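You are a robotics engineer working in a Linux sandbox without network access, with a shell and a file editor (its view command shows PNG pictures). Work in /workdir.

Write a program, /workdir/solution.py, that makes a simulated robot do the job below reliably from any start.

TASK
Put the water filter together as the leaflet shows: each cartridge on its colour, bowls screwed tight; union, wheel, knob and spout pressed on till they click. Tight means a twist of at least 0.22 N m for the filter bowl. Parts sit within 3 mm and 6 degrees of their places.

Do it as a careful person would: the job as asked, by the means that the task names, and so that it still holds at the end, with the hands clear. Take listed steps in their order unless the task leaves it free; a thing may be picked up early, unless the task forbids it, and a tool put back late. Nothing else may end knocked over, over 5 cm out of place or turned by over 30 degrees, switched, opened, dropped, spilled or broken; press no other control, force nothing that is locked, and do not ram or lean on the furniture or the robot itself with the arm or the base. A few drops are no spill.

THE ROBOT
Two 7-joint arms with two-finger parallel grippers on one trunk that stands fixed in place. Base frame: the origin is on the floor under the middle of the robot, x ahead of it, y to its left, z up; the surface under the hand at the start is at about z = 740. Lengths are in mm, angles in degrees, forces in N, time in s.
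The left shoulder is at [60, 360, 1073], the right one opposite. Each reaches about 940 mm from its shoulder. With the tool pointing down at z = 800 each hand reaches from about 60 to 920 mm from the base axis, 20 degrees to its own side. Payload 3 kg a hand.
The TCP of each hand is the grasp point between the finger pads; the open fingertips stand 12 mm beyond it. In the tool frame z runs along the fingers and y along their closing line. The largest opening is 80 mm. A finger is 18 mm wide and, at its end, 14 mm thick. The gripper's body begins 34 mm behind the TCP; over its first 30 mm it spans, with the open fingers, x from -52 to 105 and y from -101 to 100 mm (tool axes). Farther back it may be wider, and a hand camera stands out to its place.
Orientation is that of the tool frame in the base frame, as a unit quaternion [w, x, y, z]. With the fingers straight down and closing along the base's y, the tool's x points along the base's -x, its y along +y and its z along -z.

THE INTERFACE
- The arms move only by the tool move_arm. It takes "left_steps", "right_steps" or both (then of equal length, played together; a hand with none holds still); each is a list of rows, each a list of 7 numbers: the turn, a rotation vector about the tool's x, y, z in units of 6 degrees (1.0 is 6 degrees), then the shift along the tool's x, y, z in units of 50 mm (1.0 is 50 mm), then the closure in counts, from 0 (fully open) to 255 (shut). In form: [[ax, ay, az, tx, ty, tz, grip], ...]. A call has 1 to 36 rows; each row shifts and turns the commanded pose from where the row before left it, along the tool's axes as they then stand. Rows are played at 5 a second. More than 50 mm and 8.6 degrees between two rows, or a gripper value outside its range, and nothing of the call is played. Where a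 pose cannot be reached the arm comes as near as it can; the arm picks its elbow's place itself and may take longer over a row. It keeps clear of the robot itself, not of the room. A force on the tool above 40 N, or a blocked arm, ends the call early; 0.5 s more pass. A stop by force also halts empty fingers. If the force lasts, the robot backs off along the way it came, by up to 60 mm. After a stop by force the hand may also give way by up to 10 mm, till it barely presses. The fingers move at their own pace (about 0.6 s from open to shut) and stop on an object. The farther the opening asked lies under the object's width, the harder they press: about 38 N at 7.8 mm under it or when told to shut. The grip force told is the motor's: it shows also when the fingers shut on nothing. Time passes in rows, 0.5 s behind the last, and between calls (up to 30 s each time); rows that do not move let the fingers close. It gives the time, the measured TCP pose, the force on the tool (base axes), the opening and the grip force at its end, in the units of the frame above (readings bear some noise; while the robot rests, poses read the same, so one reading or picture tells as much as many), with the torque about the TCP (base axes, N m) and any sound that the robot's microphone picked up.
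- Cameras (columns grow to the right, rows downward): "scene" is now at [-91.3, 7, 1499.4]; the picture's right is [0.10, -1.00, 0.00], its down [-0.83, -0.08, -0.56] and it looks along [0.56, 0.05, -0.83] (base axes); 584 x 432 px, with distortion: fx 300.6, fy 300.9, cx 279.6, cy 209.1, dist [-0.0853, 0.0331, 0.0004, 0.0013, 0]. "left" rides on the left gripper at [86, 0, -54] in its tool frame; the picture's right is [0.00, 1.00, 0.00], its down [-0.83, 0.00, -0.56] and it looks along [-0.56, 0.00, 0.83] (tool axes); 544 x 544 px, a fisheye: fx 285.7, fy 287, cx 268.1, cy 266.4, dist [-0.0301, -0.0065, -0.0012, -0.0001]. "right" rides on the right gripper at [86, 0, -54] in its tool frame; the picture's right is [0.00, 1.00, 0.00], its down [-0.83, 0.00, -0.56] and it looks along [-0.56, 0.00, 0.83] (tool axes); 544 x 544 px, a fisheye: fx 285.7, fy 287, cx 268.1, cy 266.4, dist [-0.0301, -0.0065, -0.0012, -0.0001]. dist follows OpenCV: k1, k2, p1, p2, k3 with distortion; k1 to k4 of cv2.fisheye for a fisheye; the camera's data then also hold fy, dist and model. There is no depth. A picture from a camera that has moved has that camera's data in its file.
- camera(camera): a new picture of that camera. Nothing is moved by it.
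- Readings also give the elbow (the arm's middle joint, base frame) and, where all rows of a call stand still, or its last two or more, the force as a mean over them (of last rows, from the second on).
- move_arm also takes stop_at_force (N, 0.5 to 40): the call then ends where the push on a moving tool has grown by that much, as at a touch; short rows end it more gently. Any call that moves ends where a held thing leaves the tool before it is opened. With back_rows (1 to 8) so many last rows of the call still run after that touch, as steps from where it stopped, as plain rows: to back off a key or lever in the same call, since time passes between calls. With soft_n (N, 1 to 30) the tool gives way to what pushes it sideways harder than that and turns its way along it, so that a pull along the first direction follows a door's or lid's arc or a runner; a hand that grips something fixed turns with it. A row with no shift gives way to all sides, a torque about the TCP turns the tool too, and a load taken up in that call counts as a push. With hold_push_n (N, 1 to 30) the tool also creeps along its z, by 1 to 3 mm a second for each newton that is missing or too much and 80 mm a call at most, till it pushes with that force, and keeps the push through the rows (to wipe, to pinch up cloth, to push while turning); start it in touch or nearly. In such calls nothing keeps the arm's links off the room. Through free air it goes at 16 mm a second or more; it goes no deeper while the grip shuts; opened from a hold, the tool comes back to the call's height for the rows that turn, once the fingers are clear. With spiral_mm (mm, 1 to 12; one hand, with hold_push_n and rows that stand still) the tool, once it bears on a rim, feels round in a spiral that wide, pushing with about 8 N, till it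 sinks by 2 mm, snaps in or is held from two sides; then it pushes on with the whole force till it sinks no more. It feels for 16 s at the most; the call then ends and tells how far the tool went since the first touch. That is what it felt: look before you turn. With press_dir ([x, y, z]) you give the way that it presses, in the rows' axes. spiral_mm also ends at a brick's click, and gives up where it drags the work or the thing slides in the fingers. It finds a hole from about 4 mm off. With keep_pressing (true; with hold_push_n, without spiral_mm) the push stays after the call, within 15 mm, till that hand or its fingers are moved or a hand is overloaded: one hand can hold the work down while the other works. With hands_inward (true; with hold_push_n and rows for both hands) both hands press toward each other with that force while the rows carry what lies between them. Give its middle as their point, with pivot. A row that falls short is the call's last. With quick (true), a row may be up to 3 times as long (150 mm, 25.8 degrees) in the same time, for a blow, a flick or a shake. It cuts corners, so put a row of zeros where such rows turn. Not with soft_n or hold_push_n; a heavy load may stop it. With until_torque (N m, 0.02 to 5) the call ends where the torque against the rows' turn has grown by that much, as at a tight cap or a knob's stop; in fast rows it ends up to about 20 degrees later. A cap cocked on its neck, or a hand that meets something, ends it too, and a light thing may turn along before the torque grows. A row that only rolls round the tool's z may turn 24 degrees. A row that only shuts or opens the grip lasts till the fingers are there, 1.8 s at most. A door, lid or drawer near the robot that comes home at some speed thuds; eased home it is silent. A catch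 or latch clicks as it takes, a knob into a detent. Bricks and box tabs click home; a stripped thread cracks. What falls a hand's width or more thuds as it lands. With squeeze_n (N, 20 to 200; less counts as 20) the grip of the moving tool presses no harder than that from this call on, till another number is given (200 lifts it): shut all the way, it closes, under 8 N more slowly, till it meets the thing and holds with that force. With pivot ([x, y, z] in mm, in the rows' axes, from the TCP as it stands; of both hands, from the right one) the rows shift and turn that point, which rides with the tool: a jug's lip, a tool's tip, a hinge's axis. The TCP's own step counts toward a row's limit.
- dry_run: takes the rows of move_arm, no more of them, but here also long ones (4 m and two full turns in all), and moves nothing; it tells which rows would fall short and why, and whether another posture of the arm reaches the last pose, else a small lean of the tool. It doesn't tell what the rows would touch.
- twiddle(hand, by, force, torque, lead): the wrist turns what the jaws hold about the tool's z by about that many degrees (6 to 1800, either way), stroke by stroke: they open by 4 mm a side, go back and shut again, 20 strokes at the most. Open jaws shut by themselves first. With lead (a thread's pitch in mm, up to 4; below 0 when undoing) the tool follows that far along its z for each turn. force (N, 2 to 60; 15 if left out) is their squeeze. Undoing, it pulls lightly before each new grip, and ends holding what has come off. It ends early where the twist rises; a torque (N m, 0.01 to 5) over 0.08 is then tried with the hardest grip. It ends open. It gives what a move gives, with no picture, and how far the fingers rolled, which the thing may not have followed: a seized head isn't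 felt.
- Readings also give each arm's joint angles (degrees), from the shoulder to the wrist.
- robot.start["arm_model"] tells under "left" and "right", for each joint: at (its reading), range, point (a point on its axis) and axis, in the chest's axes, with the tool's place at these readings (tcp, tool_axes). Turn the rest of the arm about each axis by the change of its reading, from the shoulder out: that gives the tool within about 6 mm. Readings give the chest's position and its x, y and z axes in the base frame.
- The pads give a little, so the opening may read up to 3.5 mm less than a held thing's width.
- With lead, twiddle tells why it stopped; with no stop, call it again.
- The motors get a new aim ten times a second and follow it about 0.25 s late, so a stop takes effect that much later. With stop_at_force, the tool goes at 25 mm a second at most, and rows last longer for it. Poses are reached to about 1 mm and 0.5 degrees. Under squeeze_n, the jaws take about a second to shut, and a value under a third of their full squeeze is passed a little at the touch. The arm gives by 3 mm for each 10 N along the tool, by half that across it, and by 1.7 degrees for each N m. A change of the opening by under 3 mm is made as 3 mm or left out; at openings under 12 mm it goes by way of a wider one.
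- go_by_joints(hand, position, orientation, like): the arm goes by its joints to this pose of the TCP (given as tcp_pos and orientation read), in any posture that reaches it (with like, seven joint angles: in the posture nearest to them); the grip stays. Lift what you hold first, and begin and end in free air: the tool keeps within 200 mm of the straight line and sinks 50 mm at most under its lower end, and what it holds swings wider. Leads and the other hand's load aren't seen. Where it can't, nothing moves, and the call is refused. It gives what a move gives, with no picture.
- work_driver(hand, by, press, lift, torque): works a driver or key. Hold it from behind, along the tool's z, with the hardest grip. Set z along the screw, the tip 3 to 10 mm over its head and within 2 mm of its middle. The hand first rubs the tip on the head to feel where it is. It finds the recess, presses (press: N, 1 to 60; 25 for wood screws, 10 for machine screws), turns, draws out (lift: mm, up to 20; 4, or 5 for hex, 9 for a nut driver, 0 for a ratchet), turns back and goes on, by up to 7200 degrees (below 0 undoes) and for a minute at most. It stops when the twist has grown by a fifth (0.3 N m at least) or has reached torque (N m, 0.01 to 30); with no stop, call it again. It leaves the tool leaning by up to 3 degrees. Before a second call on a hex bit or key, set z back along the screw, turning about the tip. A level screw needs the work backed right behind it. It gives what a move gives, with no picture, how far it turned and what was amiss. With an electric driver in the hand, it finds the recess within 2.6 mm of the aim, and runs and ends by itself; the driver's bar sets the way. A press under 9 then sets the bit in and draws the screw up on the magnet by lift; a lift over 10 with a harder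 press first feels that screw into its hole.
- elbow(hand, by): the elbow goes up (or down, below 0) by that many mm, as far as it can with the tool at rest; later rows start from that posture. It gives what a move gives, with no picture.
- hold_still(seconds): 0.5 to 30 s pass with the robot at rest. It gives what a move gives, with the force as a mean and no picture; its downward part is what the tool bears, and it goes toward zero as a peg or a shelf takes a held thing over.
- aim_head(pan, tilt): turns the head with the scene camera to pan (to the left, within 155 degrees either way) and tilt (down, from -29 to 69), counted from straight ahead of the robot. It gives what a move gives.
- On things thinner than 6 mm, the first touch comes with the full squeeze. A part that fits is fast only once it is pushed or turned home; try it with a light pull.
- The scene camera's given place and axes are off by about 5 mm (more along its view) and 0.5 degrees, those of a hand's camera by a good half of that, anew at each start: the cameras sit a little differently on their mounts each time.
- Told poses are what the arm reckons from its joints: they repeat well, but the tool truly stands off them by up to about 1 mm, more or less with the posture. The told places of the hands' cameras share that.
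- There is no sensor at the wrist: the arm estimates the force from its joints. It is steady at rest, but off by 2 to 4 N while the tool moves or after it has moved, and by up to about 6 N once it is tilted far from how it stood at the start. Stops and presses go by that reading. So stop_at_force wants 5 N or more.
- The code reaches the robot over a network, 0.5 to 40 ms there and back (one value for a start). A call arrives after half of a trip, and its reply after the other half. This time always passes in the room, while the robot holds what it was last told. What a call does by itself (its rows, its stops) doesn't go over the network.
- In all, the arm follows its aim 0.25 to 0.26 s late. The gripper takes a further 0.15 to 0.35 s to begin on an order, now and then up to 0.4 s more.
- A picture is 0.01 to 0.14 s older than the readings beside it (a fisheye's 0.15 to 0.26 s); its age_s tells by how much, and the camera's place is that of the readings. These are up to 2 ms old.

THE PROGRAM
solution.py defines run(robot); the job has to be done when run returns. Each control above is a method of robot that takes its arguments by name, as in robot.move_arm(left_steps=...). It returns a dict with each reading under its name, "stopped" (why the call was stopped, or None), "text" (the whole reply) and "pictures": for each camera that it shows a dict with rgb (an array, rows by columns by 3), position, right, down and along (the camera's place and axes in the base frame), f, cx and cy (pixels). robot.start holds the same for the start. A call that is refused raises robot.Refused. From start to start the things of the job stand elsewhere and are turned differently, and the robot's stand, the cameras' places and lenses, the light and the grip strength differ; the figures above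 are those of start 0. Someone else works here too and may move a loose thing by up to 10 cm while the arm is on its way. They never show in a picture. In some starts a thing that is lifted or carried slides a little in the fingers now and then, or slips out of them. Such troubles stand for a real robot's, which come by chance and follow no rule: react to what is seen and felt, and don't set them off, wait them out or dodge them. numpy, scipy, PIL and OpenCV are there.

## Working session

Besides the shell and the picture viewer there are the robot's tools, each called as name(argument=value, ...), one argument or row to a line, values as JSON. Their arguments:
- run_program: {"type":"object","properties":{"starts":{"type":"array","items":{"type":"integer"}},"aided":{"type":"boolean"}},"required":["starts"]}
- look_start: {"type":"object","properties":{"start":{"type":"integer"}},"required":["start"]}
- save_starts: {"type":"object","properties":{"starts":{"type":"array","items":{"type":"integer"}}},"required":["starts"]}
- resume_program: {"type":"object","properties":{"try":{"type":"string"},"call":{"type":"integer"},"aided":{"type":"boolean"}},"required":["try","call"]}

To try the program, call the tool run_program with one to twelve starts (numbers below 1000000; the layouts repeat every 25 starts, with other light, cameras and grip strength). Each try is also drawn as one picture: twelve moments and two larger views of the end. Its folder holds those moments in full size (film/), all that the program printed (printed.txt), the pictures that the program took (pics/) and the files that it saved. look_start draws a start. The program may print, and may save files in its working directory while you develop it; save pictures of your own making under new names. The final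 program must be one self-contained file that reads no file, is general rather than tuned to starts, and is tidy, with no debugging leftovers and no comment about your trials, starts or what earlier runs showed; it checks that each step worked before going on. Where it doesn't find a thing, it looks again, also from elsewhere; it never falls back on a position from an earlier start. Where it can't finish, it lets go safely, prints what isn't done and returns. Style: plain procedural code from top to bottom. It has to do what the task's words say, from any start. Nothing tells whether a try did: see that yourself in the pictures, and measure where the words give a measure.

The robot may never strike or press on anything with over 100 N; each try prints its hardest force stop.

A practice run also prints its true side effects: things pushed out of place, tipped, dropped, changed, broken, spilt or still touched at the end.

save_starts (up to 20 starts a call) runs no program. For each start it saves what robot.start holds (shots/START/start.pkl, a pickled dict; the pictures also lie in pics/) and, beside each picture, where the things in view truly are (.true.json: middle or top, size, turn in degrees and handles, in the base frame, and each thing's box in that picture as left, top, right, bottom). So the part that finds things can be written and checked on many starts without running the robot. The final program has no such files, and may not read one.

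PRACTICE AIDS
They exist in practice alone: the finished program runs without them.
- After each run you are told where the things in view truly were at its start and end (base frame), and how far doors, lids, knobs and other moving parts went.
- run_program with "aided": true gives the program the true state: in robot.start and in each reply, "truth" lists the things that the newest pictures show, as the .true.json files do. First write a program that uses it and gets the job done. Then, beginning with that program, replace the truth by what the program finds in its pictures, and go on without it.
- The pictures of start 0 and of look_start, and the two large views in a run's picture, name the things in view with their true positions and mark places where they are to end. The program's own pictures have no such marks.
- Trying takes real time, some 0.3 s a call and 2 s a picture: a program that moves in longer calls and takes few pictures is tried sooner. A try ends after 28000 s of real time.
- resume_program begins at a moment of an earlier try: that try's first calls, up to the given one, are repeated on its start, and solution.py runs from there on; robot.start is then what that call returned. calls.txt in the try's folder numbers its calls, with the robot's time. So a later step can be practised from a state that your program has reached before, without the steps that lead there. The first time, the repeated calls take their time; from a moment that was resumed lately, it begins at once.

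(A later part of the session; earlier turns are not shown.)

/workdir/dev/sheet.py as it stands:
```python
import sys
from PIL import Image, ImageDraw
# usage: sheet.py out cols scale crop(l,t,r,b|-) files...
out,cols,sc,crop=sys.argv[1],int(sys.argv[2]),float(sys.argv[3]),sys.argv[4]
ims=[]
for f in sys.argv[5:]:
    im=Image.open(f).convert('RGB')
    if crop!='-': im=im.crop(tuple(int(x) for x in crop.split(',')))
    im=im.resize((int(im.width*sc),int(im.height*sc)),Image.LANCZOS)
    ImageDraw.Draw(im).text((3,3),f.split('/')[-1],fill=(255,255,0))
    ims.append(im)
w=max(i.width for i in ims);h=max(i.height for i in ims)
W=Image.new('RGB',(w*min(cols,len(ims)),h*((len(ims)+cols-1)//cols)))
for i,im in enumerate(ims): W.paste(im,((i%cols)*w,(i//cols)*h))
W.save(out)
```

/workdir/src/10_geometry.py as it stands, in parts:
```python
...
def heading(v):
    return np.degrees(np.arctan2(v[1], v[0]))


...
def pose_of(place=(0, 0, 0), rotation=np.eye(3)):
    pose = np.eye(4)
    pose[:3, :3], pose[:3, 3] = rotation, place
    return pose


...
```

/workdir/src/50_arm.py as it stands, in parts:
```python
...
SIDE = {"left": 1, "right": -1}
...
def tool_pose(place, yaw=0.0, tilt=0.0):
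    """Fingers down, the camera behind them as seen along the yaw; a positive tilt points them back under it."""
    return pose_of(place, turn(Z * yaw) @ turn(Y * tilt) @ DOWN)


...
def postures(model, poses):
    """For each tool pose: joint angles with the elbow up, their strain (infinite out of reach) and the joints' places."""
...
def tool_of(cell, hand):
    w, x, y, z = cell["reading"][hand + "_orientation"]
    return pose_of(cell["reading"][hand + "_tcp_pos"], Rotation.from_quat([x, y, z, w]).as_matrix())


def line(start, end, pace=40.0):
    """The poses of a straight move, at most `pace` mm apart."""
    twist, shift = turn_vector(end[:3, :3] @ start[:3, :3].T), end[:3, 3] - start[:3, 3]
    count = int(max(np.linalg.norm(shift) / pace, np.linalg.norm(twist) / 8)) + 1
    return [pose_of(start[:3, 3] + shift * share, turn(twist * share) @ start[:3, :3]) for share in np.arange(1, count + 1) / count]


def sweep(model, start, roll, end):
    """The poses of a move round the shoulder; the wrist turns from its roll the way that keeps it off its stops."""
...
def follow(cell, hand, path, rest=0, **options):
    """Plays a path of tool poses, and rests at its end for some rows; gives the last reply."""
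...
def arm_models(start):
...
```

run_program(
  starts=[3],
  aided=true,
)

```text
start 3: the program ran to its end; ended at 170 s after 49 calls; force stops 0; side effects: none; picture: runs/025_start3/film.png
truly, at the start (base frame, mm): filter base middle [530.0, 81.0, 770.0], turned 160.0 degrees; bowl seal middle [467.0, 307.0, 758.0], turned -88.0 degrees; sediment cartridge middle [536.0, 490.0, 790.0], turned 15.0 degrees; centring disc middle [479.0, 408.0, 759.0], turned -14.0 degrees; bowl seal middle [552.0, 310.0, 758.0], turned -88.0 degrees; carbon cartridge middle [568.0, 561.0, 759.0], turned 4.0 degrees; centring disc middle [560.0, 406.0, 759.0], turned 96.0 degrees; bowl seal middle [637.0, 314.0, 758.0], turned -88.0 degrees; mineral cartridge middle [444.0, 480.0, 790.0], turned -125.0 degrees; centring disc middle [707.0, 511.0, 751.0], turned 108.0 degrees; inlet strainer middle [483.0, 238.0, 747.0], turned 7.0 degrees; filter bowl middle [632.0, -150.0, 776.0], turned 173.0 degrees; filter bowl middle [661.0, -361.0, 776.0], turned -150.0 degrees; filter bowl middle [564.0, -294.0, 777.0], turned 112.0 degrees; hose union middle [370.0, 432.0, 764.0], turned 170.0 degrees; month wheel middle [413.0, -154.0, 756.0], turned -58.0 degrees
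truly, at the end (base frame, mm): filter base middle [530.0, 81.0, 770.0], turned 160.0 degrees; bowl seal middle [467.0, 307.0, 758.0], turned -88.0 degrees; sediment cartridge middle [536.0, 490.0, 790.0], turned 15.0 degrees; centring disc middle [479.0, 408.0, 759.0], turned -14.0 degrees; bowl seal middle [552.0, 310.0, 758.0], turned -88.0 degrees; carbon cartridge middle [568.0, 561.0, 759.0], turned 4.0 degrees; centring disc middle [560.0, 406.0, 759.0], turned 96.0 degrees; bowl seal middle [637.0, 314.0, 758.0], turned -88.0 degrees; mineral cartridge middle [444.0, 480.0, 790.0], turned -125.0 degrees; centring disc middle [707.0, 511.0, 751.0], turned 108.0 degrees; inlet strainer middle [483.0, 238.0, 747.0], turned 7.0 degrees; filter bowl middle [632.0, -150.0, 776.0], turned 173.0 degrees; filter bowl middle [661.0, -361.0, 776.0], turned -150.0 degrees; filter bowl middle [564.0, -294.0, 777.0], turned 112.0 degrees; hose union middle [370.0, 432.0, 764.0], turned 170.0 degrees; month wheel middle [413.0, -154.0, 756.0], turned -58.0 degrees
```

```bash
cd /workdir; cut -c1-900 $(ls -d runs/* | tail -1)/log.txt
```

```text
left [ 300.  720. 1150.] err 0.4 0.5 [-24. -26. -28. 130. -12.  73. -36.] mine [-56. -23.   0. 131.   0.  72. -46.] [0.] 3.3 None
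right [ 300. -720. 1150.] err 0.9 0.4 [-21. -27. -30. 130. -14.  74. -35.] mine [-56. -23.  -0. 131.  -0.  72. -46.] [0.] 7.9 None
['stopped', 'text', 'taken', 'truth', 'pictures']
{'stopped': None, 'text': 'every row is in reach', 'every row is in reach': '', 'truth': [{'name': 'filter base', 'centre': [530.0, 81.0, 770.0], 'size': [300.0, 140.0, 60.0], 'yaw': 160.0, 'tilt': 0, 'foot_top_z': [740.0, 800.0]}, {'name': 'bowl seal', 'centre': [467.0, 307.0, 758.0], 'size': [58.0, 58.0, 5.0], 'yaw': -88.0, 'tilt': 0, 'foot_top_z': [756.0, 761.0]}, {'name': 'sediment cartridge', 'centre': [536.0, 490.0, 790.0], 'size': [37.0, 37.0, 85.0], 'yaw': 15.0, 'tilt': 0, 'foot_top_z': [748.0, 833.0]}, {'name': 'centring disc', 'centre': [479.0, 408.0, 759.0], 'size': [42.0, 42.0, 22.0], 'yaw': -14.0, 'tilt': 3, 'foot_top_z': [747.0, 771.0]}, {'name': 'bowl seal', 'centre': [552.0, 310.0, 758.0], 'size': [58.0, 58.0, 5.0], 'yaw': -88.0, 'tilt': 0, 'foot_top_z': [756.0, 761.0]}, {'name': 'carbon cartridge', 'centre': [568.0, 561.0, 759.0], 'size': [37.0, 37.0, 85.0], 'yaw': 4.0, 
{'stopped': None, 'text': "right hand would fall short: row 1, 2 (row 1: the arm would meet the robot's body; short by 229.0 mm and 13.0 degrees; no clear posture reaches the last pose from here)", 'right hand would fall short': "row 1, 2 (row 1: the arm would meet the robot's body; short by 229.0 mm and 13.0 degrees; no clear posture reaches the last pose from here)", 'truth': [{'name': 'filter base', 'centre': [530.0, 81.0, 770.0], 'size': [300.0, 140.0, 60.0], 'yaw': 160.0, 'tilt': 0, 'foot_top_z': [740.0, 800.0]}, {'name': 'bowl seal', 'centre': [467.0, 307.0, 758.0], 'size': [58.0, 58.0, 5.0], 'yaw': -88.0, 'tilt': 0, 'foot_top_z': [756.0, 761.0]}, {'name': 'sediment cartridge', 'centre': [536.0, 490.0, 790.0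], 'size': [37.0, 37.0, 85.0], 'yaw': 15.0, 'tilt': 0, 'foot_top_z': [748.0, 833.0]}, {'name': 'centring disc', 'centre': [479.0, 408.0, 759.0], 'size': [42.0, 42.0, 22.0], 'yaw
right [ 388. -168.  957.] err 2.2 0.1 [  40.  -19.  -11.  157.   -5.   42. -128.] mine [  30.  -19.    0.  157.   -0.   41. -131.] [0.5] 12.8 None
right [ 480. -400. 1050.] err 1.9 0.7 [  5. -21. -10. 144.  -4.  57. -32.] mine [ -5. -20.  -0. 144.  -0.  57. -35.] [0.] 16.9 None
right [ 364. -214.  970.] err 1.4 0.7 [ 16.   1.   7. 133.   4.  91.   4.] mine [ 23.   1.   0. 133.   4.  91.   4.] [0.] 19.0 None
right [ 480. -400. 1050.] err 1.1 0.5 [  7. -21. -12. 144.  -5.  57. -32.] mine [ -5. -20.  -0. 144.  -0.  57. -35.] [0.] 21.1 None
right [ 305. -423.  988.] err 0.8 0.5 [-16. -28. -21. 160.  22.  80.  37.] mine [-37. -26.   0. 159.  29.  84.  29.] [0.7] 25.7 None
right [ 480. -400. 1050.] err 1.2 0.4 [  6. -21. -11. 144.  -5.  57. -32.] mine [ -5. -20.  -0. 144.  -0.  57. -35.] [0.] 30.2 None
right [ 515. -164.  986.] err 1.8 0.1 [ 18.  25.   3.  97.   4. 103.   6.] mine [ 21.  25.   0.  97.   5. 103.   6.] [0.] 33.1 None
right [ 480. -400. 1050.] err 1.8 0.2 [  5. -21. -10. 144.  -4.  57. -32.] mine [ -5. -20.  -0. 144.  -0.  57. -35.] [0.] 36.0 None
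right [ 325. -461.  998.] err 1.2 0.3 [ -3. -12.  -9. 144. -13.  92. -12.] mine [-12. -12.  -0. 144. -12.  92. -13.] [0.] 39.1 None
right [ 480. -400. 1050.] err 0.5 0.2 [  6. -21. -11. 143.  -5.  57. -31.] mine [ -5. -20.  -0. 144.  -0.  57. -35.] [0.] 41.4 None
right [ 418. -233.  981.] err 0.5 0.4 [  35.  -22.  -16.  156.   -8.   46. -125.] mine [  20.  -22.    0.  156.   -0.   46. -131.] [0.3] 45.1 None
right [ 480. -400. 1050.] err 1.5 0.2 [  6. -21. -10. 143.  -4.  57. -32.] mine [ -5. -20.  -0. 144.  -0.  57. -35.] [0.] 48.8 None
right [ 480. -301.  963.] err 1.1 0.2 [  9. -11.  11. 153. -64.  48. -53.] mine [ 21. -11.  -1. 153. -65.  50. -52.] [0.1] 53.0 None
right [ 480. -400. 1050.] err 0.4 0.2 [  5. -21. -10. 144.  -4.  57. -32.] mine [ -5. -20.  -0. 144.  -0.  57. -35.] [0.] 57.1 None
right [ 434. -229.  960.] err 0.5 0.6 [  28.   -8.  -25.  148.   46.   62. -136.] mine [   2.   -7.    0.  147.   49.   65. -138.] [0.] 60.8 None
right [ 480. -400. 1050.] err 1.1 0.3 [  5. -21. -10. 144.  -4.  57. -33.] mine [ -5. -20.  -0. 144.  -0.  57. -35.] [0.] 64.5 None
right [ 302. -490.  993.] err 0.4 0.3 [  17.  -20.  -52.  146.    0.   90. -157.] mine [ -36.  -12.    0.  145.   10.   92. -170.] [0.3] 68.9 None
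right [ 480. -400. 1050.] err 1.4 0.2 [  6. -21. -11. 144.  -4.  57. -32.] mine [ -5. -20.  -0. 144.  -0.  57. -35.] [0.] 73.2 None
right [ 377. -419.  950.] err 1.1 0.4 [  10.  -37.  -41.  174.   40.   34. -113.] mine [ -29.  -28.    2.  171.   65.   51. -129.] [3.] 75.6 None
right [ 480. -400. 1050.] err 1.1 0.5 [-10. -20.   5. 143.   2.  57. -36.] mine [ -5. -20.  -0. 144.  -0.  57. -35.] [0.] 77.9 None
right [ 444. -211.  964.] err 0.9 0.3 [ -1. -16.  12. 158.  74.  46.  54.] mine [ 10. -15.   1. 158.  72.  43.  55.] [0.5] 83.0 None
right [ 480. -400. 1050.] err 1.1 0.4 [-10. -20.   4. 144.   2.  57. -38.] mine [ -5. -20.  -0. 144.  -0.  57. -35.] [0.] 88.2 None
right [ 467. -163.  958.] err 1.2 0.5 [  2.  18.  18. 114.  13.  90.  22.] mine [ 18.  17.   0. 114.  17.  92.  18.] [0.] 90.9 None
right [ 480. -400. 1050.] err 1.9 0.2 [-10. -20.   4. 144.   2.  57. -37.] mine [ -5. -20.  -0. 144.  -0.  57. -35.] [0.] 93.6 None
right [ 498. -214.  994.] err 1.6 0.2 [  5.  16.  24. 112. -25.  96. -20.] mine [ 28.  14.  -0. 112. -21.  94. -24.] [0.] 96.1 None
right [ 480. -400. 1050.] err 1.9 0.7 [-12. -20.   6. 144.   3.  57. -38.] mine [ -5. -20.  -0. 144.  -0.  57. -35.] [0.] 98.7 None
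right [ 316. -236.  961.] err 1.5 0.6 [ 13. -35.  40. 169. -26.  56. -57.] mine [ 51. -27.  -1. 167. -46.  68. -41.] [2.] 102.6 None
right [ 480. -400. 1050.] err 1.8 0.5 [-11. -21.   5. 144.   2.  57. -37.] mine [ -5. -20.  -0. 144.  -0.  57. -35.] [0.] 106.5 None
right [ 473. -459.  969.] err 0.4 0.5 [-26. -13.  13. 149.   4.  43.  50.] mine [-13. -12.   0. 149.  -0.  43.  52.] [0.] 109.5 None
right [ 480. -400. 1050.] err 0.9 0.5 [-12. -20.   6. 143.   2.  57. -38.] mine [ -5. -20.  -0. 144.  -0.  57. -35.] [0.] 112.6 None
right [ 364. -481.  982.] err 0.8 0.1 [-25.  -3.  -4. 136.  10.  91.  11.] mine [-28.  -3.   0. 136.  10.  91.  11.] [0.] 116.1 None
right [ 480. -400. 1050.] err 1.0 0.5 [-12. -20.   7. 143.   3.  57. -38.] mine [ -5. -20.  -0. 144.  -0.  57. -35.] [0.] 119.6 None
right [ 446. -278.  972.] err 0.6 0.3 [-12. -24.  36. 161. -56.  36. -63.] mine [ 25. -19.  -1. 160. -68.  47. -56.] [0.7] 124.0 None
right [ 480. -400. 1050.] err 0.6 0.4 [-11. -20.   6. 144.   2.  57. -37.] mine [ -5. -20.  -0. 144.  -0.  57. -35.] [0.] 128.4 None
right [ 469. -394.  977.] err 0.8 0.2 [-20. -12.   1. 151.  57.  58.  50.] mine [-20. -12.   1. 151.  57.  58.  50.] [0.] 133.7 None
right [ 480. -400. 1050.] err 0.7 0.3 [-13. -21.   7. 144.   3.  57. -38.] mine [ -5. -20.  -0. 144.  -0.  57. -35.] [0.] 139.2 None
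right [ 519. -430.  963.] err 0.9 0.4 [  -7.   18.    7.  111.  -20.   93. -199.] mine [  -3.   18.    3.  112.  -19.   92. -200.] [2.8] 145.4 None
right [ 480. -400. 1050.] err 0.6 0.7 [-11. -21.   6. 144.   2.  56. -37.] mine [ -5. -20.  -0. 144.  -0.  57. -35.] [0.] 151.5 None
right [ 456. -262.  956.] err 1.6 0.4 [ -9.   5.  10. 132.  30.  80.  30.] mine [  0.   5.   0. 132.  30.  80.  29.] [0.] 155.0 None
right [ 480. -400. 1050.] err 0.3 0.3 [-13. -21.   7. 144.   3.  57. -38.] mine [ -5. -20.  -0. 144.  -0.  57. -35.] [0.] 158.5 None
right [ 364. -274.  973.] err 0.8 0.2 [ -5.  -3.  25. 138.  -6.  90.  -8.] mine [ 21.  -3.  -0. 138.  -7.  90.  -7.] [0.] 160.3 None
right [ 480. -400. 1050.] err 0.4 0.3 [-12. -21.   6. 144.   3.  57. -38.] mine [ -5. -20.  -0. 144.  -0.  57. -35.] [0.] 162.0 None
right [ 280. -445.  964.] err 1.3 0.4 [-34. -20.  -4. 158.  19.  83.  21.] mine [-38. -20.   0. 158.  20.  84.  19.] [0.5] 166.1 None
right [ 480. -400. 1050.] err 0.9 0.2 [-12. -20.   6. 143.   2.  57. -37.] mine [ -5. -20.  -0. 144.  -0.  57. -35.] [0.] 170.2 None
```

```bash
cd /workdir
cat > solution.py <<'EOF'
import sys; sys.path.insert(0,'/workdir/dev')
from lib import *
LOG=open('log.txt','a')
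def log(*a): print(*a,file=LOG,flush=True)
def run(robot):
    cell={'robot':robot,'reading':dict(robot.start),'opening':{'left':80,'right':80}}
    M=arm_models(robot.start); out={'start':{k:v for k,v in robot.start.items() if k!='pictures'},'views':[]}
    b=[t for t in robot.start['truth'] if t['name']=='filter base'][0]['centre']
    def to(h,g,rest=0):
        p=sweep(M[h],tool_of(cell,h),cell['reading'][h+'_joint angles'][6],g); r=follow(cell,h,p,rest=rest)
        a,s,pts=postures(M[h],[g]); t=tool_of(cell,h)
        log(h,g[:3,3].round(),'err',np.linalg.norm(t[:3,3]-g[:3,3]).round(1),np.round(r[h+'_joint angles']),s.round(1),r['time_s'],r['stopped'])
    def shot(h,tag):
        r=robot.camera(camera=h); out['views'].append({'hand':h,'tag':tag,'tool':tool_of(cell,h),'truth':r['truth'],'pic':{k:v for k,v in r['pictures'][h].items() if k!='rgb'}})
    def park(h): to(h,tool_pose([300,720*SIDE[h],1150],10*SIDE[h]))
    for h in SIDE:
        t=tool_of(cell,h); follow(cell,h,line(t,pose_of([*t[:2,3],1100],t[:3,:3]))); park(h)
    for h,s in SIDE.items():
        for x,y,tilt in ((380,480,25),(540,480,20),(720,480,5),(720,170,5),(540,170,20),(380,170,25)):
            to(h,tool_pose([x,s*y,1040],0,tilt),rest=4); shot(h,'survey')
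        az=heading(np.array(b)-M[h]['shoulder'])
        to(h,tool_pose([b[0],b[1],1040],0))
        for roll,tilt in ((60,0),(-10,0),(-45,25),(-45,-25),(-80,0),(-150,0)):
            to(h,tool_pose([b[0],b[1],890],az+s*roll,tilt),rest=4); shot(h,'calib')
        t=tool_of(cell,h); follow(cell,h,line(t,pose_of([*t[:2,3],1060],t[:3,:3]))); park(h)
    pickle.dump(out,open('data.pkl','wb'))
EOF
```

```text
(no output)
```

run_program(
  starts=[100,101,102,103],
  aided=true,
)

```text
start 100: the program ran to its end; ended at 92 s after 58 calls; force stops 0; side effects: none; picture: runs/026_start100/film.png
truly, at the start (base frame, mm): filter base middle [435.0, 46.0, 770.0], turned 13.0 degrees; bowl seal middle [380.0, 313.0, 758.0], turned -90.0 degrees; sediment cartridge middle [439.0, 487.0, 790.0], turned 30.0 degrees; centring disc middle [264.0, 472.0, 751.0], turned 90.0 degrees; bowl seal middle [465.0, 313.0, 758.0], turned -90.0 degrees; carbon cartridge middle [589.0, 564.0, 759.0], turned -6.0 degrees; centring disc middle [253.0, 306.0, 751.0], turned 122.0 degrees; bowl seal middle [550.0, 313.0, 758.0], turned -90.0 degrees; mineral cartridge middle [446.0, 415.0, 790.0], turned 8.0 degrees; centring disc middle [593.0, 395.0, 759.0], turned 167.0 degrees; inlet strainer middle [608.0, 303.0, 756.0], turned 114.0 degrees; filter bowl middle [577.0, -206.0, 776.0], turned -103.0 degrees; filter bowl middle [436.0, -302.0, 776.0], turned 120.0 degrees; filter bowl middle [291.0, -168.0, 776.0], turned -32.0 degrees; hose union middle [364.0, 442.0, 764.0], turned -62.0 degrees; month wheel middle [483.0, -377.0, 753.0], turned 153.0 degrees
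truly, at the end (base frame, mm): filter base middle [435.0, 46.0, 770.0], turned 13.0 degrees; bowl seal middle [380.0, 313.0, 758.0], turned -90.0 degrees; sediment cartridge middle [439.0, 487.0, 790.0], turned 30.0 degrees; centring disc middle [264.0, 472.0, 751.0], turned 90.0 degrees; bowl seal middle [465.0, 313.0, 758.0], turned -90.0 degrees; carbon cartridge middle [589.0, 564.0, 759.0], turned -6.0 degrees; centring disc middle [253.0, 306.0, 751.0], turned 122.0 degrees; bowl seal middle [550.0, 313.0, 758.0], turned -90.0 degrees; mineral cartridge middle [446.0, 415.0, 790.0], turned 8.0 degrees; centring disc middle [593.0, 395.0, 759.0], turned 167.0 degrees; inlet strainer middle [608.0, 303.0, 756.0], turned 114.0 degrees; filter bowl middle [577.0, -206.0, 776.0], turned -103.0 degrees; filter bowl middle [436.0, -302.0, 776.0], turned 120.0 degrees; filter bowl middle [291.0, -168.0, 776.0], turned -32.0 degrees; hose union middle [364.0, 442.0, 764.0], turned -62.0 degrees; month wheel middle [483.0, -377.0, 753.0], turned 153.0 degrees

start 101: the program ran to its end; ended at 93 s after 58 calls; force stops 0; side effects: none; picture: runs/026_start101/film.png
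truly, at the start (base frame, mm): filter base middle [470.0, 67.0, 770.0], turned 9.0 degrees; bowl seal middle [417.0, 287.0, 758.0], turned -88.0 degrees; sediment cartridge middle [502.0, 465.0, 790.0], turned 139.0 degrees; centring disc middle [415.0, 365.0, 760.0], turned -88.0 degrees; bowl seal middle [502.0, 289.0, 758.0], turned -88.0 degrees; carbon cartridge middle [624.0, 464.0, 790.0], turned -88.0 degrees; centring disc middle [326.0, 362.0, 759.0], turned 43.0 degrees; bowl seal middle [587.0, 291.0, 758.0], turned -88.0 degrees; mineral cartridge middle [421.0, 477.0, 790.0], turned -47.0 degrees; centring disc middle [561.0, 360.0, 759.0], turned 86.0 degrees; inlet strainer middle [514.0, 354.0, 764.0], turned 76.0 degrees; filter bowl middle [353.0, -234.0, 776.0], turned 35.0 degrees; filter bowl middle [488.0, -389.0, 776.0], turned -147.0 degrees; filter bowl middle [596.0, -289.0, 777.0], turned 74.0 degrees; hose union middle [341.0, 455.0, 764.0], turned 109.0 degrees; month wheel middle [504.0, -283.0, 756.0], turned -133.0 degrees
truly, at the end (base frame, mm): filter base middle [470.0, 67.0, 770.0], turned 9.0 degrees; bowl seal middle [417.0, 287.0, 758.0], turned -88.0 degrees; sediment cartridge middle [502.0, 465.0, 790.0], turned 139.0 degrees; centring disc middle [415.0, 365.0, 760.0], turned -88.0 degrees; bowl seal middle [502.0, 289.0, 758.0], turned -88.0 degrees; carbon cartridge middle [624.0, 464.0, 790.0], turned -88.0 degrees; centring disc middle [326.0, 362.0, 759.0], turned 43.0 degrees; bowl seal middle [587.0, 291.0, 758.0], turned -88.0 degrees; mineral cartridge middle [421.0, 477.0, 790.0], turned -47.0 degrees; centring disc middle [561.0, 360.0, 759.0], turned 86.0 degrees; inlet strainer middle [514.0, 354.0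, 764.0], turned 76.0 degrees; filter bowl middle [353.0, -234.0, 776.0], turned 35.0 degrees; filter bowl middle [488.0, -389.0, 776.0], turned -147.0 degrees; filter bowl middle [596.0, -289.0, 777.0], turned 74.0 degrees; hose union middle [341.0, 455.0, 764.0], turned 109.0 degrees; month wheel middle [504.0, -283.0, 756.0], turned -133.0 degrees

start 102: the program ran to its end; ended at 95 s after 58 calls; force stops 2, the hardest at 43 N; side effects: none; picture: runs/026_start102/film.png
truly, at the start (base frame, mm): filter base middle [436.0, 142.0, 770.0], turned 171.0 degrees; bowl seal middle [369.0, 354.0, 758.0], turned -95.0 degrees; sediment cartridge middle [394.0, 454.0, 790.0], turned 52.0 degrees; centring disc middle [288.0, 330.0, 759.0], turned -95.0 degrees; bowl seal middle [453.0, 346.0, 758.0], turned -95.0 degrees; carbon cartridge middle [483.0, 503.0, 790.0], turned 170.0 degrees; centring disc middle [599.0, 538.0, 751.0], turned 61.0 degrees; bowl seal middle [538.0, 338.0, 758.0], turned -95.0 degrees; mineral cartridge middle [386.0, 542.0, 790.0], turned 171.0 degrees; centring disc middle [582.0, 406.0, 759.0], turned -143.0 degrees; inlet strainer middle [488.0, 401.0, 764.0], turned 23.0 degrees; filter bowl middle [429.0, -117.0, 776.0], turned -84.0 degrees; filter bowl middle [380.0, -180.0, 776.0], turned 98.0 degrees; filter bowl middle [492.0, -229.0, 777.0], turned 141.0 degrees; hose union middle [269.0, 542.0, 760.0], turned 57.0 degrees; month wheel middle [524.0, -60.0, 756.0], turned -154.0 degrees
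truly, at the end (base frame, mm): filter base middle [436.0, 142.0, 770.0], turned 171.0 degrees; bowl seal middle [369.0, 354.0, 758.0], turned -95.0 degrees; sediment cartridge middle [394.0, 454.0, 790.0], turned 52.0 degrees; centring disc middle [288.0, 330.0, 759.0], turned -95.0 degrees; bowl seal middle [453.0, 346.0, 758.0], turned -95.0 degrees; carbon cartridge middle [483.0, 503.0, 790.0], turned 170.0 degrees; centring disc middle [599.0, 538.0, 751.0], turned 61.0 degrees; bowl seal middle [538.0, 338.0, 758.0], turned -95.0 degrees; mineral cartridge middle [386.0, 542.0, 790.0], turned 171.0 degrees; centring disc middle [582.0, 406.0, 759.0], turned -143.0 degrees; inlet strainer middle [488.0, 401.0, 764.0], turned 23.0 degrees; filter bowl middle [429.0, -117.0, 776.0], turned -84.0 degrees; filter bowl middle [380.0, -180.0, 776.0], turned 98.0 degrees; filter bowl middle [492.0, -229.0, 777.0], turned 141.0 degrees; hose union middle [269.0, 542.0, 760.0], turned 57.0 degrees; month wheel middle [524.0, -60.0, 756.0], turned -154.0 degrees

start 103: the program ran to its end; ended at 96 s after 58 calls; force stops 0; side effects: none; picture: runs/026_start103/film.png
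truly, at the start (base frame, mm): filter base middle [530.0, 81.0, 770.0], turned 160.0 degrees; bowl seal middle [467.0, 307.0, 758.0], turned -88.0 degrees; sediment cartridge middle [536.0, 490.0, 790.0], turned 15.0 degrees; centring disc middle [479.0, 408.0, 759.0], turned -14.0 degrees; bowl seal middle [552.0, 311.0, 758.0], turned -88.0 degrees; carbon cartridge middle [568.0, 561.0, 759.0], turned 4.0 degrees; centring disc middle [560.0, 407.0, 759.0], turned 96.0 degrees; bowl seal middle [637.0, 314.0, 758.0], turned -88.0 degrees; mineral cartridge middle [444.0, 480.0, 790.0], turned -125.0 degrees; centring disc middle [707.0, 512.0, 751.0], turned 108.0 degrees; inlet strainer middle [483.0, 238.0, 747.0], turned 7.0 degrees; filter bowl middle [633.0, -150.0, 776.0], turned 173.0 degrees; filter bowl middle [662.0, -361.0, 776.0], turned -150.0 degrees; filter bowl middle [564.0, -294.0, 777.0], turned 112.0 degrees; hose union middle [370.0, 432.0, 764.0], turned 170.0 degrees; month wheel middle [414.0, -154.0, 756.0], turned -58.0 degrees
truly, at the end (base frame, mm): filter base middle [530.0, 81.0, 770.0], turned 160.0 degrees; bowl seal middle [467.0, 307.0, 758.0], turned -88.0 degrees; sediment cartridge middle [536.0, 490.0, 790.0], turned 15.0 degrees; centring disc middle [479.0, 408.0, 759.0], turned -14.0 degrees; bowl seal middle [552.0, 311.0, 758.0], turned -88.0 degrees; carbon cartridge middle [568.0, 561.0, 759.0], turned 4.0 degrees; centring disc middle [560.0, 407.0, 759.0], turned 96.0 degrees; bowl seal middle [637.0, 314.0, 758.0], turned -88.0 degrees; mineral cartridge middle [444.0, 480.0, 790.0], turned -125.0 degrees; centring disc middle [707.0, 512.0, 751.0], turned 108.0 degrees; inlet strainer middle [483.0, 238.0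, 747.0], turned 7.0 degrees; filter bowl middle [633.0, -150.0, 776.0], turned 173.0 degrees; filter bowl middle [662.0, -361.0, 776.0], turned -150.0 degrees; filter bowl middle [564.0, -294.0, 777.0], turned 112.0 degrees; hose union middle [370.0, 432.0, 764.0], turned 170.0 degrees; month wheel middle [414.0, -154.0, 756.0], turned -58.0 degrees
```

```bash
cd /workdir; d=$(ls -d runs/* | tail -1); echo $d; cut -c1-150 $d/log.txt; python dev/sheet.py pics/a.png 6 0.48 - $(ls $d/pics/*.png | grep -v 000_)
```

```text
runs/026_start103
left [ 300.  720. 1150.] err 1.3 [-21. -27. -30. 130. -14.  74. -34.] [0.] 5.2 None
right [ 300. -720. 1150.] err 0.7 [-24. -26. -28. 130. -12.  74. -36.] [0.] 10.1 None
left [ 380.  480. 1040.] err 1.7 [ -8. -20.  -8. 141.  -9.  82. -12.] [0.] 13.8 None
left [ 540.  480. 1040.] err 1.2 [ -6.   5.  -7. 115.  -4.  80. -11.] [0.] 16.0 None
left [ 720.  480. 1040.] err 0.2 [ -6.  26.  -5.  86.   2.  73. -11.] [0.] 18.4 None
left [ 720.  170. 1040.] err 0.6 [14. 29.  3. 81.  0. 75. 16.] [0.] 21.4 None
left [ 540.  170. 1040.] err 1.5 [ 14.   8.   5. 111.   6.  80.  18.] [0.] 23.8 None
left [ 380.  170. 1040.] err 1.3 [ 17. -15.   8. 137.  12.  81.  19.] [0.] 26.0 None
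left [ 530.   81. 1040.] err 0.5 [ 18.   2.  12. 121.  -0.  58.  31.] [0.] 27.6 None
left [530.  81. 890.] err 1.1 [ 21.  16.  10. 128.  -5.  37.  63.] [0.] 29.8 None
left [530.  81. 890.] err 0.5 [ 11.  16.  19. 128.  -9.  37.  -3.] [0.] 33.0 None
left [530.  81. 890.] err 0.5 [ 18.  26.  19. 111. -26.  68. -24.] [0.] 36.0 None
left [530.  81. 890.] err 0.2 [-18.  19.  47. 138.  25.  13. -73.] [0.] 38.8 None
left [530.  81. 890.] err 0.6 [  1.  18.  29. 128. -14.  38. -70.] [0.] 41.8 None
left [530.  81. 890.] err 1.2 [ -10.   20.   40.  127.  -22.   39. -135.] [0.] 45.0 None
left [ 300.  720. 1150.] err 1.7 [-65. -23.   8. 131.   3.  72. -49.] [0.] 52.0 None
right [ 380. -480. 1040.] err 0.6 [-11. -19.  -5. 141.  -8.  82. -13.] [0.] 54.9 None
right [ 540. -480. 1040.] err 0.6 [ -9.   4.  -4. 115.  -4.  80. -11.] [0.] 57.1 None
right [ 720. -480. 1040.] err 0.8 [ -8.  26.  -2.  86.   0.  73. -10.] [0.] 59.5 None
right [ 720. -170. 1040.] err 1.1 [12. 30.  5. 80. -1. 75. 17.] [0.] 62.5 None
right [ 540. -170. 1040.] err 1.5 [ 12.   8.   8. 112.   6.  80.  18.] [0.] 64.9 None
right [ 380. -170. 1040.] err 0.5 [ 15. -15.  10. 137.  12.  81.  20.] [0.] 67.1 None
right [ 530.   81. 1040.] err 0.5 [27. 19. 19. 99. -7. 63. 47.] [0.] 70.2 None
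right [530.  81. 890.] err 1.1 [ 30.  30.  14. 105.  -9.  46.  66.] [0.] 72.4 None
right [530.  81. 890.] err 0.7 [ 20.  32.  26. 105. -18.  47.   2.] [0.] 76.3 None
right [530.  81. 890.] err 1.1 [ 29.  42.  24.  85. -31.  79. -25.] [0.] 79.3 None
right [530.  81. 890.] err 1.0 [ -3.  35.  45. 118. -10.  21. -47.] [0.] 82.1 None
right [530.  81. 890.] err 0.5 [ 10.  35.  37. 105. -28.  49. -62.] [0.] 85.1 None
right [530.  81. 890.] err 0.2 [  -0.   42.   50.  103.  -39.   54. -126.] [0.] 88.3 None
right [ 300. -720. 1150.] err 2.7 [-77. -24.  18. 131.   8.  72. -53.] [0.] 96.1 None
```

View /workdir/pics/a.png

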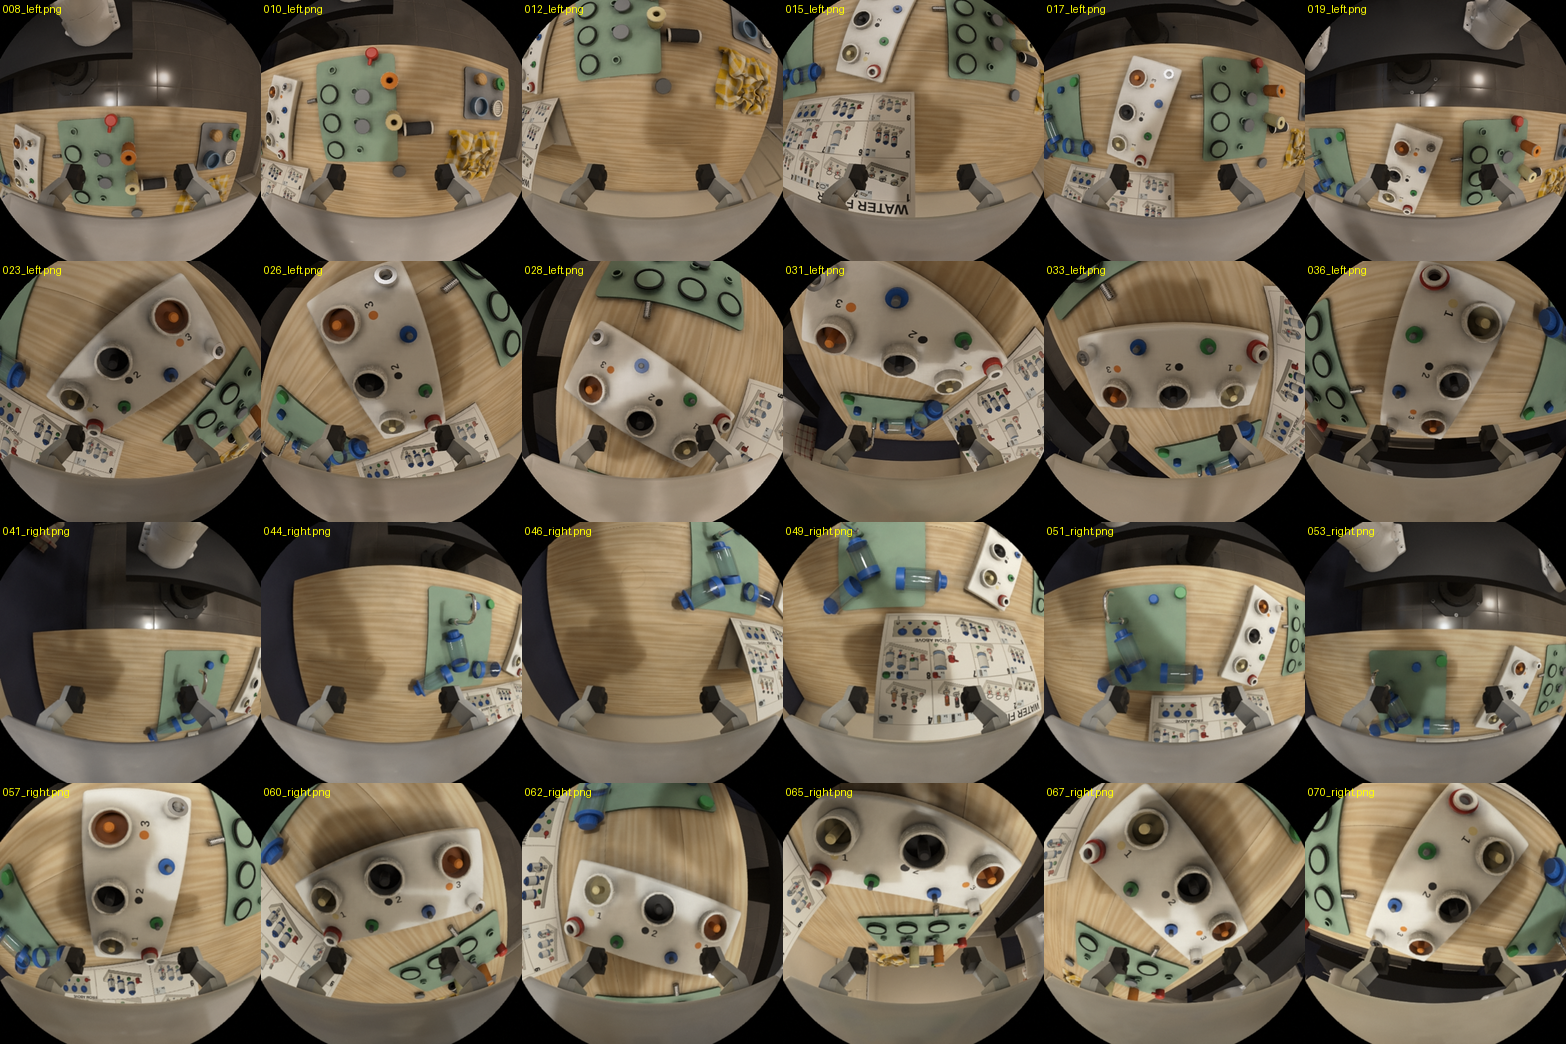

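```bash
cd /workdir; grep -n -B1 -A1 "stopped" runs/026_start102/log.txt | cut -c1-200; cd dev; cat > t_x.py <<'EOF'
from lib import *
D=pickle.load(open('../runs/026_start102/data.pkl','rb'))
print([ (v['tag'],v['tool'][:3,3].round()) for v in D['views']][:12])
print(sorted({t['name'] for v in D['views'] for t in v['truth']}))
EOF
python t_x.py; ls ../runs/026_start102/film; cat ../runs/026_start102/printed.txt
```

```text
1-left [ 300.  720. 1150.] err 1.4 [-19. -27. -32. 130. -14.  74. -34.] [0.] 4.9 None
2:right [ 300. -720. 1150.] err 13.8 [-21. -28. -28. 132. -16.  73. -36.] [0.] 11.1 stopped in row 22 (right hand): the force on the tool passed its limit at 43 N (the readings are from after the stop
3-left [ 380.  480. 1040.] err 1.1 [ -6. -19. -10. 141. -10.  82. -12.] [0.] 14.8 None
--
29-right [436. 142. 890.] err 0.6 [   5.   41.   54.  107.  -42.   53. -124.] [0.] 87.2 None
30:right [ 300. -720. 1150.] err 34.8 [-78. -23.  23. 130.  10.  72. -58.] [0.] 95.2 stopped in row 29 (right hand): the force on the tool passed its limit at 40 N (the readings are from after the sto
[('survey', array([ 379.,  480., 1040.])), ('survey', array([ 540.,  481., 1040.])), ('survey', array([ 720.,  480., 1041.])), ('survey', array([ 719.,  170., 1040.])), ('survey', array([ 540.,  172., 1040.])), ('survey', array([ 381.,  170., 1041.])), ('calib', array([437., 142., 890.])), ('calib', array([436., 142., 890.])), ('calib', array([436., 143., 890.])), ('calib', array([435., 141., 890.])), ('calib', array([436., 143., 890.])), ('calib', array([437., 142., 890.]))]
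['bowl seal', 'carbon cartridge', 'centring disc', 'filter base', 'filter bowl', 'hose union', 'inlet strainer', 'mineral cartridge', 'month wheel', 'sediment cartridge']
00_0s.png
01_6s.png
02_17s.png
03_22s.png
04_34s.png
05_39s.png
06_53s.png
07_60s.png
08_72s.png
09_78s.png
10_95s.png
11_95s.png
```

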